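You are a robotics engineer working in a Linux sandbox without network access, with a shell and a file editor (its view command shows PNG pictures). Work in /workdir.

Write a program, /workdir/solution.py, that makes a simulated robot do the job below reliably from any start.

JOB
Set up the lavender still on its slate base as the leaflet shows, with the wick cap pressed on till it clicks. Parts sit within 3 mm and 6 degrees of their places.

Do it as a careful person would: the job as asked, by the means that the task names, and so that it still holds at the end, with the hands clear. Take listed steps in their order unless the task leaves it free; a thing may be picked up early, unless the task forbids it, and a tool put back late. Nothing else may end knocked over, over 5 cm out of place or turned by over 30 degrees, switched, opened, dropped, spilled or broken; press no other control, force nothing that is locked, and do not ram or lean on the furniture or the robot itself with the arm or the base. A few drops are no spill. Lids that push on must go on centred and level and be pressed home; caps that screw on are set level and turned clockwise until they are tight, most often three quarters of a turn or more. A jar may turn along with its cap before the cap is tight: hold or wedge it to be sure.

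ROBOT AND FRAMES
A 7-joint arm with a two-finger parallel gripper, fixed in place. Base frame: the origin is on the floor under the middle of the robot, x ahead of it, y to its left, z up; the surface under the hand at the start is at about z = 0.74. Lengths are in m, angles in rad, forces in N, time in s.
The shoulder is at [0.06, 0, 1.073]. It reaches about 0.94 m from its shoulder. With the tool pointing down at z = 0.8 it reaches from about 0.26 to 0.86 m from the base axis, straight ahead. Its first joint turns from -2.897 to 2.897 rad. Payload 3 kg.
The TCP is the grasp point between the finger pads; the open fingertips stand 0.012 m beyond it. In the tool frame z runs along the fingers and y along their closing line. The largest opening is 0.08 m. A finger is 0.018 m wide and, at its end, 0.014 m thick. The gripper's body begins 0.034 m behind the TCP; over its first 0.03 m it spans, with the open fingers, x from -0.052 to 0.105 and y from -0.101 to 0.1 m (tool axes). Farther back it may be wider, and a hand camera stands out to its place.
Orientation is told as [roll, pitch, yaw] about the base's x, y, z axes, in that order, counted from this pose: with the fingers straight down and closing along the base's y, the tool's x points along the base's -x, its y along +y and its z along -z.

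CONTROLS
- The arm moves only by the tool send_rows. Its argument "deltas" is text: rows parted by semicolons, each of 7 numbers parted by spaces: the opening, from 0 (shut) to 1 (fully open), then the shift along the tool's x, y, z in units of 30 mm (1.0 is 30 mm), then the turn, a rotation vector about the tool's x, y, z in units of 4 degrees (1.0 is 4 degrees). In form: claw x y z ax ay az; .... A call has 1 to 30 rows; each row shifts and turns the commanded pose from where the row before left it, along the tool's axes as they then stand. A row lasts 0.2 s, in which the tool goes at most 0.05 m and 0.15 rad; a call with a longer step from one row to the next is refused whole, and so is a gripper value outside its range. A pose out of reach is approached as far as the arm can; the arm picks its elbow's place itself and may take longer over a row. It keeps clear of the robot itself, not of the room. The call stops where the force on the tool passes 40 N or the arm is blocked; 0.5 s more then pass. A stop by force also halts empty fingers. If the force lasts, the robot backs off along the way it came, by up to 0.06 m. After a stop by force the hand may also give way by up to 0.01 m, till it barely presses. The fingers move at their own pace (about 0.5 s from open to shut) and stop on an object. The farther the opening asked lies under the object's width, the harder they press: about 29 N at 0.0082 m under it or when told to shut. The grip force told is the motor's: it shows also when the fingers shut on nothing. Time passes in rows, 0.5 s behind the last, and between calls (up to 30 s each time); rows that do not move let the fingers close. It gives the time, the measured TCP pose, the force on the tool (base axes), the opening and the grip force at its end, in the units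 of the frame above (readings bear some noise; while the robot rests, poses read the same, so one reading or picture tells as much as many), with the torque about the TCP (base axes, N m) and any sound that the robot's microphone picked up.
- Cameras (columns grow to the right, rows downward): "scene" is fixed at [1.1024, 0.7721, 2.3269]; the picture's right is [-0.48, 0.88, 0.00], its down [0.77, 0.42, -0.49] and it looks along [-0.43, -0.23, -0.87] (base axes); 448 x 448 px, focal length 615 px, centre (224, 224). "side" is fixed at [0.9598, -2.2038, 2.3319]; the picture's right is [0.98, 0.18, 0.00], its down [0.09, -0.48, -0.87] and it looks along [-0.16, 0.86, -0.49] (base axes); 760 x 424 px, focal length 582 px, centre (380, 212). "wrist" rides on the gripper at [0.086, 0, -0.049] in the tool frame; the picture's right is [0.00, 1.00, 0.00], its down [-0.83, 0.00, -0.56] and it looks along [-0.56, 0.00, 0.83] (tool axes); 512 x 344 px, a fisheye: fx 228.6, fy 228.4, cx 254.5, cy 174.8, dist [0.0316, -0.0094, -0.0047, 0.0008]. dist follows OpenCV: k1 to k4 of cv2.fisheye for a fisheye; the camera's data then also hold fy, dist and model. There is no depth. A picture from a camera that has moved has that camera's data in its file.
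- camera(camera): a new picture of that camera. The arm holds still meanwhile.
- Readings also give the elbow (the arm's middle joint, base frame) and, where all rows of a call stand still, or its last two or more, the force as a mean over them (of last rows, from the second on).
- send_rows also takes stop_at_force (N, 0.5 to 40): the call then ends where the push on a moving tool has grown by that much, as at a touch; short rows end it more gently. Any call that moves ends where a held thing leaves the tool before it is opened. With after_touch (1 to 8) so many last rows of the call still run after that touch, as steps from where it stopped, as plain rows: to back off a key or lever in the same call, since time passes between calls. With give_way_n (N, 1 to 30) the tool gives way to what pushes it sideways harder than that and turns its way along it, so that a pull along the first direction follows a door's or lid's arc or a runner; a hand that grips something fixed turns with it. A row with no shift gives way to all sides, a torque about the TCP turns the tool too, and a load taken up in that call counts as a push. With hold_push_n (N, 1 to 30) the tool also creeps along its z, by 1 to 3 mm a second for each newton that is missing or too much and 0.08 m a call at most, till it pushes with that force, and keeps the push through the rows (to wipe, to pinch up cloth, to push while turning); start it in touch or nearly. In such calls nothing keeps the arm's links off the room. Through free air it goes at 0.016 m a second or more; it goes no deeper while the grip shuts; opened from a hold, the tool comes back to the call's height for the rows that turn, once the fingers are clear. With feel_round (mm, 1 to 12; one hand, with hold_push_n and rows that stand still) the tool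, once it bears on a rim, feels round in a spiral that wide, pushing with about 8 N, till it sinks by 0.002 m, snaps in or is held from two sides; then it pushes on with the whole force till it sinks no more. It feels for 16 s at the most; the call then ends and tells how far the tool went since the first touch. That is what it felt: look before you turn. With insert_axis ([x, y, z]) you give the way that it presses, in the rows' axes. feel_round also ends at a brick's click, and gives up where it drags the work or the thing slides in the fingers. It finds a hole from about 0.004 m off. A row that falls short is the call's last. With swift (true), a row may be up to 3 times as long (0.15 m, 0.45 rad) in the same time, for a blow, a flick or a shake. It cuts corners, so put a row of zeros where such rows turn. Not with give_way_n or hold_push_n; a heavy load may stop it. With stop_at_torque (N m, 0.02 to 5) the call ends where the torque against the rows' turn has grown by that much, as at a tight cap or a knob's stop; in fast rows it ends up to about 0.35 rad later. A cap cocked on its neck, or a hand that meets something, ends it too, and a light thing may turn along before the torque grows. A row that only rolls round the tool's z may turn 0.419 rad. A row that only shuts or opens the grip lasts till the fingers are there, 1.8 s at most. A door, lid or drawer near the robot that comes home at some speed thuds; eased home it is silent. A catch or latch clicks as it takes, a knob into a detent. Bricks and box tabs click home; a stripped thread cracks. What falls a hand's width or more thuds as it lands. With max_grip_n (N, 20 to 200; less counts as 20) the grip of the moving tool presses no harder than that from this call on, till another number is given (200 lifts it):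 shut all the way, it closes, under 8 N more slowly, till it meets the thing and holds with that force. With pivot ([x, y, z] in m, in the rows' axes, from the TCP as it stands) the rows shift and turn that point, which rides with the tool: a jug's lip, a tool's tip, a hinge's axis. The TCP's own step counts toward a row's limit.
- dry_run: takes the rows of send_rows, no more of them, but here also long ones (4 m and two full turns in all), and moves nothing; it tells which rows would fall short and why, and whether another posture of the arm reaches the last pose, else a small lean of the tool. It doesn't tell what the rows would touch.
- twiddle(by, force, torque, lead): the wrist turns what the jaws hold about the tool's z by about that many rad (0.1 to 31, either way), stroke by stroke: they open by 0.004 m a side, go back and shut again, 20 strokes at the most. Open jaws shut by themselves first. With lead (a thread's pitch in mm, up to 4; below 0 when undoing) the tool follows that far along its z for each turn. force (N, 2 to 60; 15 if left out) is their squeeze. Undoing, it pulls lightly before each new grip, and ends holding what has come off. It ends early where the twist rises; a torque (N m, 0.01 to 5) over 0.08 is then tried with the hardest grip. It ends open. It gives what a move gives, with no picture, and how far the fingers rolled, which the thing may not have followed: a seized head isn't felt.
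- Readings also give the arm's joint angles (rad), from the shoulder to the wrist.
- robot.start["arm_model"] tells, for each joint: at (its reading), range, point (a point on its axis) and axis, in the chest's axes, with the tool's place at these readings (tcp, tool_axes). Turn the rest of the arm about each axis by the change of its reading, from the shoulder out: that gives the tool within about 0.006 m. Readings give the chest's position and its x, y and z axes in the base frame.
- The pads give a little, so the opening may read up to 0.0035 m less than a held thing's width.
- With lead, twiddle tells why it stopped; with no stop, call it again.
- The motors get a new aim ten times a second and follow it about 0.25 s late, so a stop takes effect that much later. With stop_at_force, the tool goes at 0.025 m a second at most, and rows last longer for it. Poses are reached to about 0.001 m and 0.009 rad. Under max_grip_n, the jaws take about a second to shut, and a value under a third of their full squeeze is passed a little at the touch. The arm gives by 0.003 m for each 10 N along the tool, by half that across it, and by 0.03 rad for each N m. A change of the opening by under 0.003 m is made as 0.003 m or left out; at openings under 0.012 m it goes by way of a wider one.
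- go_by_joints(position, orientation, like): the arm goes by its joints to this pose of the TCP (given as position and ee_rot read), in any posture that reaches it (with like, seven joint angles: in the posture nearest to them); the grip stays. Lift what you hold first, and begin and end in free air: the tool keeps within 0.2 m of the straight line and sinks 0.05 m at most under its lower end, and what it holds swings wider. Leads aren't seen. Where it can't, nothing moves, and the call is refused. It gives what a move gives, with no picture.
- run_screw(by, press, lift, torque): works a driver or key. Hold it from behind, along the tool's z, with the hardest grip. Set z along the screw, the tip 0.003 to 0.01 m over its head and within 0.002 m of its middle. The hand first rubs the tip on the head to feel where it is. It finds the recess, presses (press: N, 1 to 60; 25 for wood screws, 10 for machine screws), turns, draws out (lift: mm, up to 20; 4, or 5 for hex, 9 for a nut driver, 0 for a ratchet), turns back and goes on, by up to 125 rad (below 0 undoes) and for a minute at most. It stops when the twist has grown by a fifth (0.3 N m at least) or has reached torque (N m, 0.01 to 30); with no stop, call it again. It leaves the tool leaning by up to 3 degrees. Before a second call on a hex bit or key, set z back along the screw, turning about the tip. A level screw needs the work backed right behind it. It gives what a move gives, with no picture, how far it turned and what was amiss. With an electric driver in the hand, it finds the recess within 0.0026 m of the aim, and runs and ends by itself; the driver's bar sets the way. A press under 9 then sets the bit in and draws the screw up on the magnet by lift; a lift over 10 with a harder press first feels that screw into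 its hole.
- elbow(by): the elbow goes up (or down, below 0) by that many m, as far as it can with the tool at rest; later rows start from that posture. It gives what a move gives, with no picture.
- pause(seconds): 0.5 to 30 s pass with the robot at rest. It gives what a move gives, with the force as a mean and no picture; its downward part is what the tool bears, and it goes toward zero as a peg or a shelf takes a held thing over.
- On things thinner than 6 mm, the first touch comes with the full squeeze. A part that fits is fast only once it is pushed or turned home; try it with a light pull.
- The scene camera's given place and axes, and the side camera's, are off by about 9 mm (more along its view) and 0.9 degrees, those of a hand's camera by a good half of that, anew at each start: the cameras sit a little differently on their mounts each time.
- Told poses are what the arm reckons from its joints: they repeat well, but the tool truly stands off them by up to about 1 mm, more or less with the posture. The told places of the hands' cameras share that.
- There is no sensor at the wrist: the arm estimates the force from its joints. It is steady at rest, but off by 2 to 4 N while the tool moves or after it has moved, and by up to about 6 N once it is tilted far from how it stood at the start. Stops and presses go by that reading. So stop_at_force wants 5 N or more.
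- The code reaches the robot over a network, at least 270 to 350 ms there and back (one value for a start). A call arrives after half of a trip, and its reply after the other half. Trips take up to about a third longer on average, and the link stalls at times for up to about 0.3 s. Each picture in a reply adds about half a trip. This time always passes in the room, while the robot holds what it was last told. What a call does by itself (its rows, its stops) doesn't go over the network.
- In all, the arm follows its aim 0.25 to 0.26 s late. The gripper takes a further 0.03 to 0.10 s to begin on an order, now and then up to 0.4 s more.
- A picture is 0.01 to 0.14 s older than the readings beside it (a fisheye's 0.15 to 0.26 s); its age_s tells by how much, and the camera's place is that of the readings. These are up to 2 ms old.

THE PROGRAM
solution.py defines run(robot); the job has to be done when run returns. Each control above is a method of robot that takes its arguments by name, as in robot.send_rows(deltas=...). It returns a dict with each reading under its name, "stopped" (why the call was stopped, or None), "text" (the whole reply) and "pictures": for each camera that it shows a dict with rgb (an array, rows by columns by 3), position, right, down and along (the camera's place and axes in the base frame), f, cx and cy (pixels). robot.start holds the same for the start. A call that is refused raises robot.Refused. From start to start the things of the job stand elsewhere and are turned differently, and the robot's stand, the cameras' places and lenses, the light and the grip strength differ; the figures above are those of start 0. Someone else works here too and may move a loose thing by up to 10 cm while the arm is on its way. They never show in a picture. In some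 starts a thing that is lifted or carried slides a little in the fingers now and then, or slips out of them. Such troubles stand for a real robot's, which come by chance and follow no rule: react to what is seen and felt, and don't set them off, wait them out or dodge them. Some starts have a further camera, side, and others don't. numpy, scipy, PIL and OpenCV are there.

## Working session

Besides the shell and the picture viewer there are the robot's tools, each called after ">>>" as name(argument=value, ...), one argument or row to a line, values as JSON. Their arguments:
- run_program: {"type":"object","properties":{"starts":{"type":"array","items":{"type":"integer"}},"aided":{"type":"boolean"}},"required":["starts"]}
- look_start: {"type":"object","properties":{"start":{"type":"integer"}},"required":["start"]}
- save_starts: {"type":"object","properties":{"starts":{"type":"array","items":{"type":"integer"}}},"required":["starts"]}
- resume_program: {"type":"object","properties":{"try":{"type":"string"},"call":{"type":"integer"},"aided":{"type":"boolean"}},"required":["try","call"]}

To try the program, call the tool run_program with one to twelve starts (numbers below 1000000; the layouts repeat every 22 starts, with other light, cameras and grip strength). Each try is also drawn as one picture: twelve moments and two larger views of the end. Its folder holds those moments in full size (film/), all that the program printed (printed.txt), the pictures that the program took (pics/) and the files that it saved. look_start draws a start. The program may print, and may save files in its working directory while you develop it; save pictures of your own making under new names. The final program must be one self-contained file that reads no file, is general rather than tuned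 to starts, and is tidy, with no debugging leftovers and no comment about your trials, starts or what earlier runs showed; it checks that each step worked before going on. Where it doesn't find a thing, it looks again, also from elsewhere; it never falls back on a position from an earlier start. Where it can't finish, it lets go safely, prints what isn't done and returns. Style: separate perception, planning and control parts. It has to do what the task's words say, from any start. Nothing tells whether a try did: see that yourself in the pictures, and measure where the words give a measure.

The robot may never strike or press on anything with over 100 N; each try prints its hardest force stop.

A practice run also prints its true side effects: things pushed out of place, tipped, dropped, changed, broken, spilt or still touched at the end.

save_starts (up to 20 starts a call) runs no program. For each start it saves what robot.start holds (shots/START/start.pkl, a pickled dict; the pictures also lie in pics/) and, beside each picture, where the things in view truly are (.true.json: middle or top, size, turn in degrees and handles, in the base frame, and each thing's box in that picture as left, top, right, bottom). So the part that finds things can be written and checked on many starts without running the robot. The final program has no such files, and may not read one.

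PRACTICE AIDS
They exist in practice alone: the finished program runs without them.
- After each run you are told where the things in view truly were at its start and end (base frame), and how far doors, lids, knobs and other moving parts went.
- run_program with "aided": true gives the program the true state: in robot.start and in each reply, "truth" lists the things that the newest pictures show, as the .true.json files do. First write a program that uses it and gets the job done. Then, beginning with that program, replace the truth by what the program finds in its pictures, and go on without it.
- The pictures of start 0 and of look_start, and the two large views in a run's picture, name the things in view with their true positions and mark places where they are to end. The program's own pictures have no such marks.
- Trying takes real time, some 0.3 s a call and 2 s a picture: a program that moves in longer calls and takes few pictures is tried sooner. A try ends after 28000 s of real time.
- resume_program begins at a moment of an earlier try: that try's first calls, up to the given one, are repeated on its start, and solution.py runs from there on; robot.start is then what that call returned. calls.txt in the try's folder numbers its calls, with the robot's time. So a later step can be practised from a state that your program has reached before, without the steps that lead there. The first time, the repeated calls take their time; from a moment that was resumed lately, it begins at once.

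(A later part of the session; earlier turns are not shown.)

```bash
cd /workdir/dev; cat src/b1_shapes.py; echo ------------V1; sed -n '/^class Body/,$p' src_v1/b1_shapes.py
```

```text
# ======================================================================================
# Models of the things (tables in mm, from the middle of each thing's foot)
# ======================================================================================

SPACING = 2.5 * MM


def steps_between(first, last, spacing=SPACING):
    first, last = np.asarray(first, float), np.asarray(last, float)
    return np.linspace(first, last, int(np.linalg.norm(last - first) / spacing) + 2)


class Lathe:
    """A solid of revolution about an upright axis, from its (radius, height) corners."""

    CELL = 0.25 * MM

    def __init__(self, colour, corners, at=(0, 0)):
        self.colour = colour
        self.origin = np.array([*at, 0]) * MM
        self.corners = corners = np.array(corners, float) * MM
        count = max(24, int(2 * np.pi * corners[:, 0].max() / SPACING))
        outward = heading(np.linspace(0, 2 * np.pi, count + 1))
        sides = unit(np.roll(corners, -1, 0) - corners)
        faces = sides[:, ::-1] * [1, -1]
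        sharp = np.sum(sides * np.roll(sides, 1, 0), 1) < np.cos(0.6)
        blended = unit(faces + np.roll(faces, 1, 0))

        def swept(section):
            return section[:, None, :1] * outward + section[:, None, 1:] * UP

        self.patches, self.creases = [], []
        for this, following in enumerate(np.roll(range(len(corners)), -1)):
            if corners[this, 0] + corners[following, 0] == 0:
                continue
            section = steps_between(corners[this], corners[following])
            ends = [faces[this] if sharp[k] else blended[k] for k in (this, following)]
            normals = unit(np.linspace(*ends, len(section)))
            self.patches.append((self.origin + swept(section), swept(normals)))
            if sharp[this] and corners[this, 0] > 0:
                circle = self.origin + swept(section[:1])[0, 1:]
                self.creases.append((circle, np.cross(UP, outward[1:])))
        self.low = corners.min(0) - 2 * MM
        filled = np.zeros(((corners.max(0) + 2 * MM - self.low) / self.CELL).astype(int), np.uint8)
        polygon = np.where(corners[:, :1] == 0, corners - [2 * MM, 0], corners)
        cv2.fillPoly(filled, [np.rint((polygon - self.low)[:, ::-1] / self.CELL).astype(int)], 1)
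        self.core = ndimage.distance_transform_edt(filled) * self.CELL > 0.7 * MM

    def holds(self, points):
        local = points - self.origin
        section = np.stack([np.hypot(local[:, 0], local[:, 1]), local[:, 2]], 1)
        index = np.rint((section - self.low) / self.CELL).astype(int)
        return self.core[tuple(np.clip(index, 0, np.array(self.core.shape) - 1).T)]


class Tube:
    """A round bar along a path."""

    def __init__(self, colour, path, radius):
        self.colour, self.radius = colour, radius * MM
        path = np.array(path, float) * MM
        reach = np.r_[0, np.cumsum(np.linalg.norm(np.diff(path, axis=0), axis=1))]

        def resampled(spacing):
            marks = steps_between(0, reach[-1], spacing)
            return np.stack([np.interp(marks, reach, axis) for axis in path.T], 1)

        spine = resampled(SPACING)
        along = unit(np.gradient(spine, axis=0))
        least_used = np.eye(3)[np.abs(along).max(0).argmin()]
        first = unit(np.cross(along, least_used))
        angles = np.linspace(0, 2 * np.pi, 21)[:, None]
        normals = (first[:, None] * np.cos(angles)
                   + np.cross(along, first)[:, None] * np.sin(angles))
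        points = spine[:, None] + self.radius * normals
        self.patches = [(points, normals)]
        self.creases = [(points[k, 1:], np.cross(along[k], normals[k, 1:])) for k in (0, -1)]
        self.spine = cKDTree(resampled(MM))

    def holds(self, points):
        distance, index = self.spine.query(points, distance_upper_bound=self.radius - 0.45 * MM)
        return np.isfinite(distance) & (index > 0) & (index < self.spine.n - 1)


class Block:
    """A box between two corners, leaning back about the x axis by `lean`."""

    def __init__(self, colour, low, high, lean=0.0, spacing=2 * SPACING):
        self.colour = colour
        self.low, self.high = np.array(low) * MM, np.array(high) * MM
        self.axes = Rotation.from_euler("x", lean).as_matrix()
        points = grid(*(steps_between(*ends, spacing) for ends in zip(self.low, self.high)))
        points = points @ self.axes
        self.patches, self.creases = [], []
        for axis, direction in enumerate(self.axes):
            for end, sign in ((0, -1), (-1, 1)):
                face = np.take(points, end, axis)
                self.patches.append((face, np.broadcast_to(sign * direction, face.shape)))
            for first, second in itertools.product((0, -1), repeat=2):
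                line = np.moveaxis(points, axis, 0)[:, first, second]
                self.creases.append((line, np.broadcast_to(direction, line.shape)))

    def holds(self, points):
        local = points @ self.axes.T
        return np.all((local > self.low + 0.45 * MM) & (local < self.high - 0.45 * MM), 1)


class Shape:
    """A rigid thing made of solids. It looks the same again after a turn by `period`
    about its upright axis (0: after any turn) and, if `reversible`, upside down."""

    def __init__(self, *solids, period=0.0, reversible=False):
        self.solids, self.period, self.reversible = solids, period, reversible
        points, normals, colours, links = [], [], [], []
        for solid in solids:
            for patch, facing in solid.patches:
                index = len(colours) + np.arange(patch[..., 0].size).reshape(patch.shape[:2])
                links += [np.stack([index[1:].ravel(), index[:-1].ravel()], 1),
                          np.stack([index[:, 1:].ravel(), index[:, :-1].ravel()], 1)]
                points.append(patch.reshape(-1, 3))
                normals.append(facing.reshape(-1, 3))
                colours += [solid.colour] * index.size
        self.points, self.normals = np.concatenate(points), np.concatenate(normals)
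        self.colours, self.links = np.array(colours), np.concatenate(links)
        creases = [crease for solid in solids for crease in solid.creases]
        self.crease_points, self.crease_lines = map(np.concatenate, zip(*creases))
        self.low, self.high = self.points.min(0), self.points.max(0)
        self.middle = (self.low + self.high) / 2 * UP
        self.radius = np.linalg.norm(self.points[:, :2], axis=1).max()
        self.extent = np.linalg.norm(self.points - self.middle, axis=1).max()
        self.sparse = thinned(self.points, max(self.radius / 16, 4 * MM))
        self.cloud = self.points[thinned(self.points, SPACING)]
        self.tree = cKDTree(self.cloud)
        self.hull = self.points[ConvexHull(self.points).vertices]

    def turns(self, step=np.radians(12)):
        return np.array([spin(angle) for angle in np.arange(0, 6.28, self.period or step)])

    def symmetries(self):
        """The motions after which the thing is the same again."""
        flipped = turned(np.eye(4), (0, np.pi, 0), self.middle) @ self.turns()
        return np.concatenate([self.turns(), flipped][:1 + self.reversible])

    def resting(self, attitude):
        """The thing's frame when it is turned so and touches z = 0, its middle over the origin."""
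        x, y, _ = apply(attitude, self.middle)
        return shifted(attitude, (-x, -y, -apply(attitude, self.hull)[:, 2].min()))

    @functools.cache
    def stable_tilts(self, roll=0.0):
        """The tilts at which the thing comes to rest, each with how far from it the thing
        still falls back."""
        tilts = np.radians(np.arange(181))
        hull = apply(spin(roll), self.hull - self.cloud.mean(0))
        heights = np.array([-apply(tip(tilt), hull)[:, 2].min() for tilt in tilts])
        peaks = tilts[heights == ndimage.maximum_filter1d(heights, 7, mode="mirror")]
        dips = tilts[heights == ndimage.minimum_filter1d(heights, 15, mode="mirror")]
        dips = dips[dips < 2] if self.reversible else dips
        return [(tilt, np.abs(peaks - tilt).min()) for tilt in dips]

    @functools.cache
    def fallen_rests(self):
        """The thing's frames when it lies on z = 0 otherwise than on its foot."""
        rolls = (np.pi / 2, -np.pi / 2) if self.period else (0.0,)
        return [self.resting(tip(tilt) @ spin(roll)) for roll in rolls
                for tilt, _ in self.stable_tilts(roll) if tilt > 1]

    def blocks(self, starts, directions):
        """Which of these rays run through the thing."""
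        with np.errstate(divide="ignore", invalid="ignore"):
            planes = (np.array([self.low, self.high])[:, None] - starts) / directions
        enter = np.maximum(planes.min(0).max(1), 0.5 * MM)
        length = np.maximum(np.nan_to_num(planes.max(0).min(1) - enter), 0)
        counts = np.ceil(length / (1.5 * MM)).astype(int)
        ray = np.repeat(np.arange(len(starts)), counts)
        step = np.arange(len(ray)) - np.repeat(np.cumsum(counts) - counts, counts)
        samples = starts[ray] + (enter[ray] + step * 1.5 * MM)[:, None] * directions[ray]
        blocked = np.zeros(len(starts), bool)
        for solid in self.solids:
            blocked[ray[solid.holds(samples)]] = True
        return blocked

    def edges(self, eye):
        """Points of the creases and contours as seen from `eye`, hidden ones too, each
        with the direction across its edge."""
        facing = np.sum(self.normals * (eye - self.points), 1)
        first, second = self.links[facing[self.links[:, 0]] * facing[self.links[:, 1]] < 0].T
        share = (facing[first] / (facing[first] - facing[second]))[:, None]
        points = self.points[first] * (1 - share) + self.points[second] * share
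        across = self.normals[first] * (1 - share) + self.normals[second] * share
        crease_across = np.cross(self.crease_lines, eye - self.crease_points)
        return (np.concatenate([points, self.crease_points]),
                unit(np.concatenate([across, crease_across])))


def thinned(points, cell):
    """Indices that keep one point in each cell of this size."""
    return np.unique(np.floor(points / cell).astype(int), axis=0, return_index=True)[1]


class Body:
    """A shape at a pose."""

    def __init__(self, shape, frame):
        self.shape, self.frame = shape, frame
        self.middle = apply(frame, shape.middle)
        self.stands = tilt_of(frame) < 0.01

    def moved(self, change):
        """The body after a shift and a turn (base axes) about its middle."""
        return Body(self.shape, shifted(turned(self.frame, change[3:], self.middle), change[:3]))

    def blocks(self, starts, directions):
        back = inverse(self.frame)
        return self.shape.blocks(apply(back, starts), directions @ back[:3, :3].T)

    def cloud(self):
        return apply(self.frame, self.shape.cloud)

    def footprint(self):
        """The corners of the body's outline as seen from above, at the level of its foot."""
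        corners = apply(self.frame, self.shape.hull)
        corners[:, 2] = corners[:, 2].min()
        return corners[ConvexHull(corners[:, :2]).vertices]

    def covers(self, points):
        """Which points lie within the footprint."""
        sides = np.roll(self.footprint, -1, 0) - self.footprint
        return (np.cross(sides, points[:, None] - self.footprint)[..., 2] >= 0).all(1)

    def probes(self):
        """Points on the lower part of the skin, most on what shows from above, and points
        just off it; each with the skin's colour."""
        shape, up = self.shape, self.frame[2, :3]
        points, normals = shape.points[shape.sparse], shape.normals[shape.sparse]
        exposed = ~shape.blocks(points + MM * normals, np.broadcast_to(up + 1e-6, points.shape))
        exposed &= apply(self.frame, points)[:, 2] < 0.12
        weights = np.cumsum((0.25 + (normals @ up).clip(-0.25)) * exposed)
        chosen = np.searchsorted(weights, np.linspace(0, weights[-1], 82)[1:-1])
        colours = shape.colours[shape.sparse][chosen]
        aside = points[chosen] + 10 * MM * normals[chosen]
        free = shape.tree.query(aside)[0] > 8 * MM
        return ((apply(self.frame, points[chosen]), colours),
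                (apply(self.frame, aside[free]), colours[free]))
------------V1
class Body:
    """A shape at a pose."""

    def __init__(self, shape, frame):
        self.shape, self.frame = shape, frame

    def blocks(self, starts, directions):
        back = inverse(self.frame)
        return self.shape.blocks(apply(back, starts), directions @ back[:3, :3].T)

    def cloud(self):
        return apply(self.frame, self.shape.cloud)

    def covers(self, points):
        """Which points lie within the body's outline as seen from above."""
        return self.shape.footprint.find_simplex(apply(inverse(self.frame), points)[:, :2]) >= 0


def disc(radius, low, high):
    return [(0, low), (radius, low), (radius, high), (0, high)]


def hoop(inner, outer, low, high):
    return [(inner, low), (outer, low), (outer, high), (inner, high)]


def cup(inner, outer, low, floor, high):
    return [(0, low), (outer, low), (outer, high), (inner, high), (inner, floor), (0, floor)]
```

```bash
cd /workdir/dev; cat >> src/b1_shapes.py <<'EOF'


def disc(radius, low, high):
    return [(0, low), (radius, low), (radius, high), (0, high)]


def hoop(inner, outer, low, high):
    return [(inner, low), (outer, low), (outer, high), (inner, high)]


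def cup(inner, outer, low, floor, high):
    return [(0, low), (outer, low), (outer, high), (inner, high), (inner, floor), (0, floor)]
EOF
cat src/b2_parts.py src/c1_see.py src/c2_cal.py
```

```text
def bends(corners, radius):
    """A path through these corners with each one rounded off to this radius."""
    corners = np.array(corners, float)
    path = [corners[0]]
    for before, corner, after in zip(corners, corners[1:], corners[2:]):
        back, onward = unit(before - corner), unit(after - corner)
        half = np.arccos(back @ onward) / 2
        centre = corner + unit(back + onward) * radius / np.sin(half)
        ends = [corner + side * radius / np.tan(half) - centre for side in (back, onward)]
        path += list(centre + radius * unit(np.linspace(*ends, 12)))
    return path + [corners[-1]]


def helix(radius, low, high, turns):
    angles = np.linspace(-2 * np.pi * turns, 0, 200)
    return radius * heading(angles) + np.linspace(low, high, 200)[:, None] * UP


LUGS = 48 * heading(np.radians([90, 210, 330]))
FLAME, DROP = np.array([[-72.5, 0, 0], [72.5, 0, 0]])
HOLES = np.concatenate([FLAME + LUGS, DROP + LUGS])

SLATE = Shape(Block("grey", (-150, -70, 0), (150, 70, 18)),
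              *(Lathe("grey", hoop(4.5, 7.7, 17, 18.3), at=hole[:2]) for hole in HOLES),
              Lathe("brass", hoop(21.5, 25.5, 17, 22), at=FLAME[:2]),
              Lathe("grey", hoop(21.5, 25.5, 17, 22), at=DROP[:2]), period=2 * np.pi)
BURNER = Shape(Lathe("brass", [(0, 0), (20, 0), (20, 19.5), (18, 22), (8.8, 22), (8, 29), (0, 29)]))
BEAKER = Shape(Lathe("grey", cup(17, 20, 0, 3, 42)))
CAP = Shape(Lathe("grey", [(0, 0), (13, 0), (13, 16.2), (3, 18), (3, 25.3), (0, 25.3)]))
LEG = Shape(Lathe("black", disc(7, 11, 61)),
            Lathe("grey", [(0, 0), (2.8, 0), (4, 2), (4, 70), (2.8, 72), (0, 72)]), reversible=True)
RING = Shape(Lathe("black", hoop(44.6, 50.5, 0, 14)),
             *(Lathe("black", disc(10, 0, 14), at=lug[:2]) for lug in LUGS),
             period=2 * np.pi / 3, reversible=True)
BOILER = Shape(Lathe("copper", [(0, 0), (43, 0), (43, 8), (51, 8), (53.5, 22), (54, 34),
                                (49.6, 44.7), (41.5, 54.5), (28, 59), (28, 74), (24.3, 74),
                                (24.3, 55), (0, 55)]))
BUCKET = Shape(Lathe("copper", [(0, 0), (43, 0), (43, 8), (51, 8), (51, 70), (47.7, 70),
                                (47.7, 12), (0, 12)]))
COLUMN = Shape(Lathe("copper", [(0, 0), (22.7, 0), (22.7, 9.5), (28, 9.5), (28, 52), (24.3, 52),
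                                (24.3, 14), (0, 14)]))
CARTRIDGE = Shape(Lathe("grey", disc(22, 0, 20.4)),
                  Lathe("purple", [(0, 20), (20.7, 20), (19, 24.4), (0, 24.4)]))
HEAD = Shape(Lathe("copper", [(0, 0), (22.7, 0), (22.7, 9.5), (28, 9.5), (30, 20), (29.3, 28.7),
                              (24, 37.3), (16, 43), (9.4, 46), (0, 46)]),
             Lathe("brass", cup(5.8, 9.4, 45, 46, 60)))
COIL = Shape(Tube("copper", helix(41.2, 3.8, 49.8, 4), 3.4),
             Tube("copper", [(41.2, 0, 49.8), (0, 0, 56)], 3.4),
             Lathe("copper", disc(9.4, 54, 72)), Lathe("brass", cup(5.8, 9.4, 71.5, 72, 86)),
             period=2 * np.pi)
PIPE_PATH = bends([(-72.5, 0, 70), (-72.5, 0, 110), (72.5, 0, 55), (72.5, 0, 0)], 14)
PIPE = Shape(Tube("copper", PIPE_PATH, 5), Tube("wood", [(-24.6, 0, 91.8), (14.5, 0, 77)], 9),
             period=2 * np.pi)
RACK = Shape(Block("wood", (-62, -42, 0), (62, 42, 20)), period=np.pi)
STAND = Shape(Block("wood", (-92, -25, -12), (92, 25, 0)),
              Block("wood", (-83, -10.5, -1), (-62, 10.5, 70)),
              Lathe("wood", disc(11, 69, 84), at=FLAME[:2]),
              Lathe("wood", disc(11, -1, 14), at=DROP[:2]), period=2 * np.pi)
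PIPE_IN_STAND = Shape(*PIPE.solids, *STAND.solids, period=2 * np.pi)
LEAFLET = Shape(Block("grey", (-210, 0, 6), (210, 4, 305), lean=0.5, spacing=10 * MM),
                period=2 * np.pi)
# How high over the table the things stand that are laid out in a holder.
FOOT_HEIGHTS = {LEG: 9 * MM, PIPE_IN_STAND: 12 * MM}

# The hand, in the tool's frame; a finger's y counts from its pad.
FINGER = Shape(Block("black", (-10, 0, -10), (10, 15, 12), spacing=SPACING),
               Block("grey", (-11, 0, -22), (11, 22, -9)),
               Block("grey", (-12, 0, -36), (12, 29, -21)))
PALM = Shape(Block("grey", (-32, -103, -105), (32, 103, -34), spacing=7 * MM),
             Block("grey", (-54, -18, -90), (-20, 18, -34), spacing=7 * MM),
             Block("grey", (70, -18, -75), (107, 18, -34), spacing=7 * MM),
             Block("grey", (20, -18, -120), (95, 18, -70), spacing=7 * MM))

CAMERA_MOUNT = pose((0.086, 0, -0.0494), Rotation.from_matrix(
    [[0, -0.8265, -0.563], [1, 0, 0], [0, -0.563, 0.8265]]).as_rotvec())
PALM_ROWS = 24
FINGER_ROW = 240
LENS_CIRCLE = 255


def fingers(tool, opening):
    return [Body(FINGER, tool @ spin(turn) @ pose((0, opening / 2, 0))) for turn in (0, np.pi)]


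# ======================================================================================
# Perception
# ======================================================================================

class View:
    """A picture of the hand camera, with the tool's pose and the opening at that time."""

    def __init__(self, picture, tool, opening, mount):
        self.tool, self.opening = tool, opening
        self.camera = tool @ mount
        self.focal = np.array([picture["f"], picture.get("fy", picture["f"])])
        self.centre = np.array([picture["cx"], picture["cy"]])
        self.distortion = np.r_[picture["dist"][::-1], 1]
        self.rgb = cv2.GaussianBlur(np.asarray(picture["rgb"], np.float32), (0, 0), 0.6)
        self.size = np.array(self.rgb.shape[1::-1])
        dx, dy = (cv2.Sobel(self.rgb, -1, *order, scale=1 / 8) for order in ((1, 0), (0, 1)))
        tensor = np.stack([dx * dx - dy * dy, 2 * dx * dy], -1).sum(2)
        power = (dx * dx + dy * dy).sum(2)
        self.grain = max(np.sqrt(np.percentile(power[40:240, 100:400], 20)), 1.0)
        self.ridges = tensor / (power[..., None] + (4 * self.grain) ** 2)

    @property
    def eye(self):
        return self.camera[:3, 3]

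    def project(self, points, camera=None):
        local = apply(inverse(self.camera if camera is None else camera), points)
        off_axis = np.maximum(np.hypot(local[..., 0], local[..., 1]), 1e-9)
        angle = np.minimum(np.arctan2(off_axis, local[..., 2]), 1.6)
        scale = angle * np.polyval(self.distortion, angle ** 2) / off_axis
        return self.centre + self.focal * local[..., :2] * scale[..., None]

    def shows(self, pixels):
        """Which pixels lie in the picture, inside the lens's circle and off the palm."""
        inside = np.all((pixels > 3) & (pixels < self.size - [4, PALM_ROWS]), -1)
        return inside & (np.linalg.norm(pixels - self.centre, axis=-1) < LENS_CIRCLE)

    def sees(self, points, bodies):
        """Which points neither these bodies nor the fingers hide."""
        seen = self.shows(self.project(points))
        for body in [*bodies, *fingers(self.tool, self.opening)]:
            seen[seen] = ~body.blocks(points[seen], unit(self.eye - points[seen]))
        return seen


def sample(image, pixels, smooth=cv2.INTER_LINEAR):
    """The image's values at an array of (column, row) places."""
    places = pixels.reshape(-1, 2).astype(np.float32)
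    count = len(places)
    places = np.resize(places, (count // 4096 + 1, min(4096, count + 1), 2))
    values = cv2.remap(image, places, None, smooth, borderMode=cv2.BORDER_REPLICATE)
    channels = image.shape[2:]
    return values.reshape(-1, *channels)[:count].reshape(*pixels.shape[:-1], *channels)


class Outline:
    """The edges of a body that a view should show, in the body's own frame."""

    def __init__(self, view, body, others=(), cell=1.5):
        self.view = view
        eye = apply(inverse(body.frame), view.eye)
        points, across = body.shape.edges(eye)
        placed = apply(body.frame, points)
        seen = np.flatnonzero(view.sees(placed, [body, *others]))
        seen = seen[thinned(view.project(placed[seen]), cell)]
        self.points, self.across = points[seen], across[seen]
        self.pixels = view.project(placed[seen])
        self.normals = unit(view.project(apply(body.frame, self.points + 1e-4 * self.across))
                            - self.pixels)
        rays = unit(self.points - eye)
        covered = [body.shape.blocks(self.points + side * 1.3 * MM * self.across - 0.2 * rays, rays)
                   for side in (1, -1)]
        self.outer = covered[0] != covered[1]
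        self.weights = np.where(self.outer, 1.0, 0.5)

    def agreement(self, pixels):
        """How well the picture's edges run along the outline, were it at these pixels."""
        x, y = self.normals.T
        ridges = sample(self.view.ridges, pixels)
        return (ridges[..., 0] * (x * x - y * y) + ridges[..., 1] * 2 * x * y) @ self.weights

    def measure(self, frame, reach):
        """For each point: how far (px) the picture's nearest edge lies from it, and how
        clear that edge is (0 to 1)."""
        pixels = self.view.project(apply(frame, self.points))
        offsets = np.arange(-reach - 0.75, reach + 1, 0.5)
        colours = sample(self.view.rgb, pixels[:, None] + offsets[:, None] * self.normals[:, None],
                         cv2.INTER_CUBIC)
        slope = np.linalg.norm(np.diff(colours, axis=1), axis=2) / 0.5
        before, middle, after = slope[:, :-2], slope[:, 1:-1], slope[:, 2:]
        places = offsets[1:-2] + 0.25
        peaks = middle * ((middle >= before) & (middle > after))
        best = np.argmax(np.sqrt(peaks) * np.exp(-(places / reach) ** 2), 1)
        before, peak, after = (array[np.arange(len(best)), best] for array in (before, peaks, after))
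        fine = 0.25 * (after - before) / np.maximum(2 * peak - before - after, 1e-6)
        clarity = peak ** 2 / (peak ** 2 + (4 * self.view.grain) ** 2)
        return places[best] + np.clip(fine, -0.25, 0.25), clarity


def pixel_rates(outline, body):
    """How the outline's pixels move with each of the six changes of `Body.moved`."""
    here = outline.view.project(apply(body.frame, outline.points))
    return np.stack([outline.view.project(apply(body.moved(change).frame, outline.points)) - here
                     for change in 1e-4 * np.eye(6)], -1) / 1e-4


def shifts_within(reach, step, rise=0.0):
    marks = np.arange(-reach, reach + step / 2, step)
    heights = np.linspace(-rise, rise, 1 + 2 * int(np.ceil(rise / step / 2)))
    shifts = grid(marks, marks, heights).reshape(-1, 3)
    return shifts[np.linalg.norm(shifts[:, :2], axis=1) < reach + step / 2]


def search(body, views, shifts, others=()):
    """The one of these shifts at which the pictures' edges agree best with the body."""
    score, weight = np.zeros(len(shifts)), 1e-6
    for view in views:
        outline = Outline(view, body, others, cell=3)
        if len(outline.points):
            points = apply(body.frame, outline.points)
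            score += outline.agreement(view.project(points + shifts[:, None]))
            weight += outline.weights.sum()
    best = score.argmax()
    return Body(body.shape, shifted(body.frame, shifts[best])), score[best] / weight


def refine(body, views, leeway, others=(), reaches=(3, 2, 1.5, 1.5)):
    """Moves the body, within the leeway of the six changes, onto the pictures' edges.
    Gives it back with the share of its outer edges that the pictures show."""
    start, change, leeway = body, np.zeros(6), np.asarray(leeway, float)
    for round_, reach in enumerate(reaches):
        if round_ % 2 == 0:
            outlines = [Outline(view, body, others) for view in views]
            outlines = [outline for outline in outlines if len(outline.points)]
            if not outlines:
                return start, 0.0
        rates = np.concatenate([np.einsum("pi,pik->pk", o.normals, pixel_rates(o, body))
                                for o in outlines]) * leeway
        misses, clarity = map(np.concatenate, zip(*(o.measure(body.frame, reach) for o in outlines)))
        trust = clarity * np.concatenate([o.weights for o in outlines])
        step = np.zeros(6)
        for _ in range(6):
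            weights = trust / (1 + ((misses - rates @ step) / (0.3 * reach)) ** 2) ** 2 / 4
            step = np.linalg.solve((rates.T * weights) @ rates + np.eye(6),
                                   (rates.T * weights) @ misses - change)
        change += step
        body = start.moved(change * leeway)
    outer = np.concatenate([o.outer for o in outlines])
    shown = clarity * (np.abs(misses - rates @ step) < 0.9)
    return body, shown[outer].sum() / max(outer.sum(), 20)


def calibrate(views, slate):
    """Fits the camera's mount to the slate's holes as these views show them. Gives the
    mount, the slate, and how far (px) the views still disagree."""
    holes = (HOLES + [0, 0, 18.3]) * MM
    sightings = []
    for view in views:
        guess, _ = search(slate, [view], shifts_within(12 * MM, MM, rise=6 * MM))
        fitted, shown = refine(guess, [view], [5 * MM] * 3 + [0.02] * 3, reaches=(4, 3, 2, 1.5, 1.5))
        points = apply(fitted.frame, holes)
        seen = view.sees(points, []) & (shown > 0.4)
        sightings.append((view, holes[seen], view.project(points[seen])))

    def misses(unknown):
        mount = CAMERA_MOUNT @ pose(unknown[:3], unknown[3:6])
        frame = upright(unknown[6:9], unknown[9])
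        return np.concatenate([(view.project(apply(frame, points), view.tool @ mount) - pixels).ravel()
                               for view, points, pixels in sightings] + [unknown[:6] * 20])

    start = np.r_[np.zeros(6), slate.frame[:3, 3], yaw_of(slate.frame)]
    fit = least_squares(misses, start, x_scale=MM, loss="soft_l1", f_scale=0.5)
    spread = fit.fun.std() if len(fit.fun) > 40 else np.inf
    return (CAMERA_MOUNT @ pose(fit.x[:3], fit.x[3:6]),
            Body(SLATE, upright(fit.x[6:9], fit.x[9])), spread)
```

```bash
cd /workdir/dev; cat src/c3_find.py src/c4_scene.py
```

```text
# Brightness, red over green and green over blue (logarithms, counted from the table top's)
# of each colour: their usual values and their spreads.
COLOURS = {
    "copper": ((-1.2, 0.78, 0.42), (0.8, 0.28, 0.28)),
    "brass": ((-1.1, 0.28, 0.82), (0.6, 0.14, 0.28)),
    "purple": ((-0.8, 0.22, -0.92), (0.5, 0.14, 0.22)),
    "black": ((-2.3, 0.07, -0.03), (0.6, 0.16, 0.22)),
    "grey": ((-0.4, -0.11, -0.22), (0.7, 0.07, 0.09)),
    "wood": ((-0.8, 0.18, 0.21), (0.45, 0.07, 0.09)),
    "table": ((-0.1, 0.00, 0.00), (0.45, 0.035, 0.04)),
}


def tint(rgb):
    """The cubic term undoes the camera's flattening of highlights."""
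    levels = np.log(np.maximum(rgb, 0) + 8) + 0.55 * (rgb / 255) ** 3
    red, green, blue = np.moveaxis(levels, -1, 0)
    return np.stack([green, red - green, green - blue], -1)


def table_tint(views):
    """The tint of the table top, as the commonest one in the middle of the pictures."""
    tints = np.concatenate([tint(view.rgb[60:230:4, 150:360:4]).reshape(-1, 3) for view in views])
    tints = tints[tints[:, 0] > np.percentile(tints[:, 0], 40)]
    middle = np.median(tints, 0)
    for width in (0.2, 0.1, 0.06, 0.06):
        middle = np.median(tints[np.linalg.norm((tints - middle)[:, 1:], axis=1) < width], 0)
    return middle


def colour_odds(view, table):
    """For each colour, an image of how likely (0 to 255) each pixel is to show it."""
    tints = tint(view.rgb) - table
    odds = {name: np.exp(-0.5 * (((tints - usual) / spread) ** 2).sum(-1)) / np.prod(spread)
            for name, (usual, spread) in COLOURS.items()}
    total = sum(odds.values()) + 0.1
    return {name: (255 * value / total).astype(np.uint8) for name, value in odds.items()}


def colour_share(body, views, others=()):
    """How far the body has its own colours in the pictures, and the table round it not."""
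    shape, inside, outside = body.shape, [np.zeros(1)], [np.zeros(1)]
    points, colours = apply(body.frame, shape.points[shape.sparse]), shape.colours[shape.sparse]
    normals = shape.normals[shape.sparse] @ body.frame[:3, :3].T
    round_it = body.footprint + 8 * MM * unit((body.footprint - body.middle) * [1, 1, 0])
    for view in views:
        seen = np.sum(normals * unit(view.eye - points), 1) > 0.4
        seen[seen] = view.sees(points[seen], [body, *others])
        for colour in set(colours[seen]):
            pixels = view.project(points[seen & (colours == colour)])
            inside.append(sample(view.odds[colour], pixels) / 255)
        pixels = view.project(round_it[view.sees(round_it, [body])])
        outside.append(sample(view.odds[shape.solids[0].colour], pixels) / 255)
    return np.concatenate(inside).mean() * (1 - np.concatenate(outside).mean())


class ColourVolume:
    """The space over a stretch of the table, with the colours that the views agree on."""

    CELL, LAYER, LAYERS = 4 * MM, 8 * MM, 16

    def __init__(self, views, middle, reach, level):
        self.level, self.matches = level, {}
        self.places = grid(*(np.arange(at - reach, at + reach, self.CELL) for at in middle[:2]))
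        layers = [self.layer(views, level + self.LAYER * (index + 0.5))
                  for index in range(self.LAYERS)]
        self.colours = dict(zip(COLOURS, zip(*layers)))

    def layer(self, views, height):
        cells = np.insert(self.places, 2, height, axis=2)
        votes, voters = 0, 0.3
        for view in views:
            pixels = view.project(cells)
            seen = view.shows(pixels) & (pixels[..., 1] < FINGER_ROW)
            votes += seen * np.array([sample(view.odds[name], pixels) for name in COLOURS], "f4")
            voters += seen
        return (votes / 255 / voters).astype(np.float32) ** 2

    def match(self, probes, yaw):
        """Over the stretch: how well a thing's colours fill it and end at its skin."""
        score = np.zeros(self.places.shape[:2], np.float32)
        for (points, colours), weight in zip(probes, (1.0, -0.8)):
            for point, colour in zip(apply(spin(yaw), points), colours):
                index = np.clip(int(point[2] / self.LAYER), 0, self.LAYERS - 1)
                shift = np.c_[np.eye(2), -np.rint(point[1::-1] / self.CELL)]
                score += weight / len(points) * cv2.warpAffine(
                    self.colours[colour][index], shift, score.shape[::-1], flags=cv2.INTER_NEAREST)
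        return score

    def peaks(self, model, yaws):
        """The likeliest frames for a body that is given as it would rest at the origin."""
        probes, score, best_yaw = model.probes(), -1, 0
        for yaw in yaws:
            match = self.match(probes, yaw)
            score, best_yaw = np.maximum(score, match), np.where(match > score, yaw, best_yaw)
        near_table = ndimage.uniform_filter(self.colours["table"][0], 60) > 0.1
        peaks = (score == ndimage.maximum_filter(score, 7)) & (score > 0.01) & near_table
        order = np.argsort(-score[peaks])[:200]
        return [upright((*place, self.level), yaw) @ model.frame
                for place, yaw in zip(self.places[peaks][order], best_yaw[peaks][order])]

    def candidates(self, model, count, taken, yaws=None):
        """The likeliest bodies of this model that keep clear of the taken ones."""
        key = model.shape, model.frame.tobytes()
        if key not in self.matches:
            period, radius = turning(model)
            every = np.arange(0, period + 1e-6, 8 * MM / radius)
            self.matches[key] = self.peaks(model, every if yaws is None else yaws)
        bodies = (Body(model.shape, frame) for frame in self.matches[key])
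        return list(itertools.islice((body for body in bodies if has_room(body, taken)), count))


def turning(body):
    """After what turn about the vertical the body looks the same, and how far out it reaches."""
    if np.linalg.norm(body.frame[:2, 2]) < 0.01:
        return body.shape.period, body.shape.radius
    return np.pi * (2 - body.shape.reversible), body.shape.extent


def laid_out(shape):
    return Body(shape, upright(FOOT_HEIGHTS.get(shape, 0.0) * UP))


def has_room(body, others):
    """Whether the body is within the arm's reach and has its bit of table to itself."""
    if not 0.2 < np.linalg.norm(body.middle[:2]) < 1.05:
        return False
    inner = 0.6 * body.footprint + 0.4 * body.middle
    return not any(other.covers(inner).any() for other in others)


def nearest_views(views, body, count):
    """The views that show the body largest."""
    showing = [view for view in views if view.sees(body.middle[None], [])[0]]
    return sorted(showing, key=lambda view: np.linalg.norm(view.eye - body.middle))[:count]


def settle(body, views, reach, others=(), turn=None):
    """Fits a body that rests within `reach` and `turn` of where it is thought to be. Gives
    it back with the fit's quality (0 to 1)."""
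    period, radius = turning(body)
    turn = min(period / 2, 1.5 * reach / radius if turn is None else turn)
    turns = np.linspace(-turn, turn, 1 + 2 * int(turn * radius / (2.5 * MM)))
    shifts = shifts_within(reach, max(reach / 8, MM))
    body, _ = max((search(body.moved(angle * np.eye(6)[5]), views, shifts, others)
                   for angle in turns), key=lambda found: found[1])
    body, shown = refine(body, views, [5 * MM, 5 * MM, 0, 0, 0, 0.1 * bool(period)], others)
    return body, shown * np.sqrt(colour_share(body, views, others))


def marks_shown(slate, views):
    """How much brighter the white marks round the slate's holes are than the holes."""
    circle = heading(np.linspace(0, 2 * np.pi, 8, endpoint=False))
    marks = (HOLES[:, None] + 18 * UP + np.array([6, 13])[:, None, None, None] * circle) * MM
    marks = apply(slate.frame, marks)
    inner, outer = np.mean([sample(view.rgb, view.project(marks)).mean((1, 2, 3))
                            for view in views], 0)
    return inner - outer


def find_slate(volume, views):
    fits = [settle(body, nearest_views(views, body, 2), 16 * MM)
            for body in volume.candidates(laid_out(SLATE), 3, [])]
    slate, quality = max(fits, key=lambda fit: fit[1], default=(None, 0))
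    if quality < 0.25:
        return None
    ways = [Body(SLATE, slate.frame @ spin(turn)) for turn in (0, np.pi)]
    return max(ways, key=lambda way: marks_shown(way, nearest_views(views, way, 3)))


def find_leaflet(volume, views, taken):
    """The leaflet leans at the back of the table, facing the robot."""
    facing = np.arange(-1.5, 0, 0.04)
    fits = [(body, 0) for body in volume.candidates(laid_out(LEAFLET), 6, taken, facing)]
    for _ in range(2):
        fits = [settle(body, nearest_views(views, body, 3), 40 * MM, taken, turn=0.12)
                for body, _ in fits]
    leaflet, quality = max(fits, key=lambda fit: fit[1], default=(None, 0))
    return leaflet if quality > 0.3 else None


def find_parts(volume, views, wanted, taken):
    """Finds things of the wanted shapes that stand as they are laid out, the surest first,
    each on a spot of its own."""
    wanted, found, fits = list(wanted), [], {}
    while wanted:
        options = []
        for shape in set(wanted):
            for body in volume.candidates(laid_out(shape), 3 if shape.period else 12, taken + found):
                key = shape, *body.middle
                if key not in fits:
                    fits[key] = settle(body, nearest_views(views, body, 3), 8 * MM, taken + found,
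                                       np.pi if shape is RING else None)
                options.append(fits[key])
        options = [fit for fit in options if fit[1] > 0.4 and has_room(fit[0], taken + found)]
        if not options:
            break
        body, quality = max(options, key=lambda fit: fit[1])
        body.quality = quality  # DEV
        found.append(body)
        wanted.remove(body.shape)
    return found


ON_TABLE = [2 * MM, 2 * MM, 0, 0, 0, 0.005]
IN_SEAT = [2 * MM, 2 * MM, 0.3 * MM, 0.005, 0.005, 0.05]
IN_HAND = [MM, 0.3 * MM, MM, 0.01, 0.02, 0.01]
ANY_WAY = [4 * MM, 4 * MM, 4 * MM, 0.12, 0.12, 0.12]


def fit_freely(body, views, others, reach=6 * MM):
    """Fits a body that may have shifted and tilted a little in any way."""
    guess, _ = search(body, views, shifts_within(reach, 1.5 * MM, rise=reach), others)
    return refine(guess, views, ANY_WAY, others, reaches=(5, 4, 3, 2, 1.5, 1.5))


def fit_load(load, view):
    """Where the view shows the load, which may have slid down in the fingers."""
    local = copy.copy(view)
    local.tool, local.camera = np.eye(4), inverse(view.tool) @ view.camera
    guess, _ = search(load, [local], -np.arange(0, 18, 0.5)[:, None] * MM * upward(view.tool))
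    (_, kept_shown), (slid, shown) = (refine(body, [local], IN_HAND) for body in (load, guess))
    dev_note("load", held=load, kept_shown=kept_shown, slid=(slid.frame - load.frame)[:3, 3], shown=shown)  # DEV
    return slid if gap(slid.frame, load.frame) > 1.5 * MM and shown > kept_shown - 0.02 else load


def misfit(frame, place, shape):
    """How far a part is from its place, as a share of what the job allows."""
    off = inverse(place) @ frame
    yaw = wrapped(yaw_of(off), shape.period) if shape.period else 0
    distance = np.linalg.norm(apply(off, shape.middle) - shape.middle)
    return max(distance / (3 * MM), np.hypot(tilt_of(off), yaw) / np.radians(6))


def in_sight(body, views, others):
    """The views that show enough of the body's outline to judge it by."""
    near = [view for view in nearest_views(views, body, 4)
            if np.linalg.norm(view.eye - body.middle) < 0.5]
    return [view for view in near if Outline(view, body, others).outer.sum() > 30]


def find_stray(volume, views, shape, others):
    """Finds a part that may have fallen: on the table or on something flat, any way up."""
    flat = [body for body in others if body.shape in (SLATE, RACK)]
    taken = [body for body in others if body.shape not in (SLATE, RACK, RING, STAND)]
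    rests = [laid_out(shape).frame] * (shape is not PIPE) + shape.fallen_rests()
    fits = []
    for rest, height in itertools.product(rests, (0, 18 * MM)):
        bodies = volume.candidates(Body(shape, raised(rest, height)), 30, taken)
        bodies = [body for body in bodies
                  if any(base.covers(body.middle[None])[0] for base in flat) == bool(height)]
        fits += [settle(body, nearest_views(views, body, 4), 8 * MM, others) for body in bodies[:3]]
    body, quality = max(fits, key=lambda fit: fit[1], default=(None, 0))
    dev_note("stray", body=body, quality=quality)  # DEV
    return body if quality > 0.4 else None


class Scene:
    """What is known of the things on the table. Placed parts count from the slate."""

    def __init__(self, steps):
        self.steps, self.slate, self.ground = steps, None, None
        self.fixtures, self.loose, self.placed = [], [], {}

    @property
    def level(self):
        return self.slate.frame[2, 3] if self.slate else TABLE_LEVEL

    def built(self, *without):
        return [Body(part.shape, self.slate.frame @ part.frame)
                for name, part in self.placed.items() if name not in without]

    def bodies(self, *without):
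        """All that is known, except these loose bodies and the parts placed in these steps."""
        known = [self.slate, *self.fixtures, *self.loose, *self.built(*without)]
        return [body for body in known if body not in (None, *without)]

    def near(self, frame, *without):
        """The bodies that may hide something at this pose from a camera above it."""
        return [body for body in self.bodies(*without)
                if level_gap(body.frame, frame) < body.shape.extent + 0.15]

    def missing(self):
        """The steps whose parts are neither in their places nor known to lie about."""
        stock, missing = Counter(body.shape for body in self.loose), []
        for step in self.steps:
            stock[step.shape] -= step.name not in self.placed
            if step.name not in self.placed and stock[step.shape] < 0:
                missing.append(step)
        return missing

    def seat(self, step):
        """The step's place, moved along with what it rests on where that stands clearly off."""
        places = {other.name: other.place for other in self.steps}
        offsets = [(self.placed[name].frame - places[name])[:3, 3] * [1, 1, 0]
                   for name in step.supports]
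        offset = np.mean(offsets or [np.zeros(3)], 0)
        return shifted(step.place, unit(offset) * max(np.linalg.norm(offset) - 0.7 * MM, 0))

    def take_stock(self, views, middle, reach):
        """Brings all this up to date with views of a stretch of the table. Tells whether
        everything is accounted for."""
        volume = ColourVolume(views, middle, reach, self.level)
        if not self.still_there(self.slate, views):
            slate = find_slate(volume, views)
            if slate is None:
                return False
            self.slate = slate
        self.fixtures = [body for body in self.fixtures
                         if body.shape is RACK or self.still_there(body, views)]
        if not self.fixture(LEAFLET):
            self.fixtures += filter(None, [find_leaflet(volume, views, [self.slate])])
        for step in reversed(self.steps):
            if step.name in self.placed:
                self.inspect(step, views)
        self.loose = [body for body in self.loose if self.still_there(body, views)]
        if self.ground is None:
            self.find_laid_out(volume, views)
        else:
            self.find_strays(volume, views)
        dev_scene(self)  # DEV
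        return not self.missing()

    def fixture(self, shape):
        return next((body for body in self.fixtures if body.shape is shape), None)

    def still_there(self, body, views):
        others = self.near(body.frame, body)
        views = in_sight(body, views, others)
        quality = settle(body, views, 3 * MM, others)[1] if len(views) > 1 else 1.0
        if quality < 0.5: dev_note("doubt", shape=_names()[body.shape], body=body, quality=quality)  # DEV
        return quality > 0.3

    def inspect(self, step, views):
        """Measures a placed part. One that sits badly counts as loose again if it can be
        taken off; one that isn't there counts as missing."""
        part = Body(step.shape, self.slate.frame @ self.placed[step.name].frame)
        others = self.near(part.frame, step.name)
        views = in_sight(part, views, others)
        if len(views) < 2 or any(step.name in other.supports and other.name in self.placed
                                 for other in self.steps):
            return
        (seated, seated_shown), (free, free_shown) = (refine(part, views, IN_SEAT, others),
                                                      fit_freely(part, views, others))
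        part = free if free_shown > seated_shown + 0.1 else seated
        off = misfit(part.frame, self.slate.frame @ step.place, step.shape)
        dev_note("inspect", name=step.name, seated_shown=seated_shown, free_shown=free_shown, off=off, part=inverse(self.slate.frame @ step.place) @ part.frame)  # DEV
        if max(seated_shown, free_shown) < 0.25:
            del self.placed[step.name]
        elif off > 0.75 and not step.drop:
            del self.placed[step.name]
            self.loose.append(part)
        else:
            self.placed[step.name] = Body(step.shape, inverse(self.slate.frame) @ part.frame)

    def find_laid_out(self, volume, views):
        wanted = [PIPE_IN_STAND if step.shape is PIPE else step.shape for step in self.missing()]
        taken = [body for body in self.bodies() if body.shape is not RACK]
        for body in find_parts(volume, views, wanted, taken):
            if body.shape is PIPE_IN_STAND:
                self.fixtures.append(Body(STAND, body.frame))
                body = Body(PIPE, body.frame)
            self.loose.append(body)
        if not self.missing():
            legs = np.array([body.frame[:2, 3] for body in self.loose if body.shape is LEG])
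            x, y = np.linalg.svd(legs - legs.mean(0))[2][0]
            self.fixtures.append(Body(RACK, upright((*legs.mean(0), self.level), np.arctan2(y, x))))
            self.ground = np.array([body.middle[:2] for body in (self.slate, *self.loose)])

    def find_strays(self, volume, views):
        for step in self.missing():
            if step.shape is PIPE and not self.fixture(STAND):
                for body in find_parts(volume, views, [PIPE_IN_STAND], [self.slate]):
                    self.fixtures.append(Body(STAND, body.frame))
                    self.loose.append(Body(PIPE, body.frame))
        for step in self.missing():
            self.loose += filter(None, [find_stray(volume, views, step.shape, self.bodies())])
```

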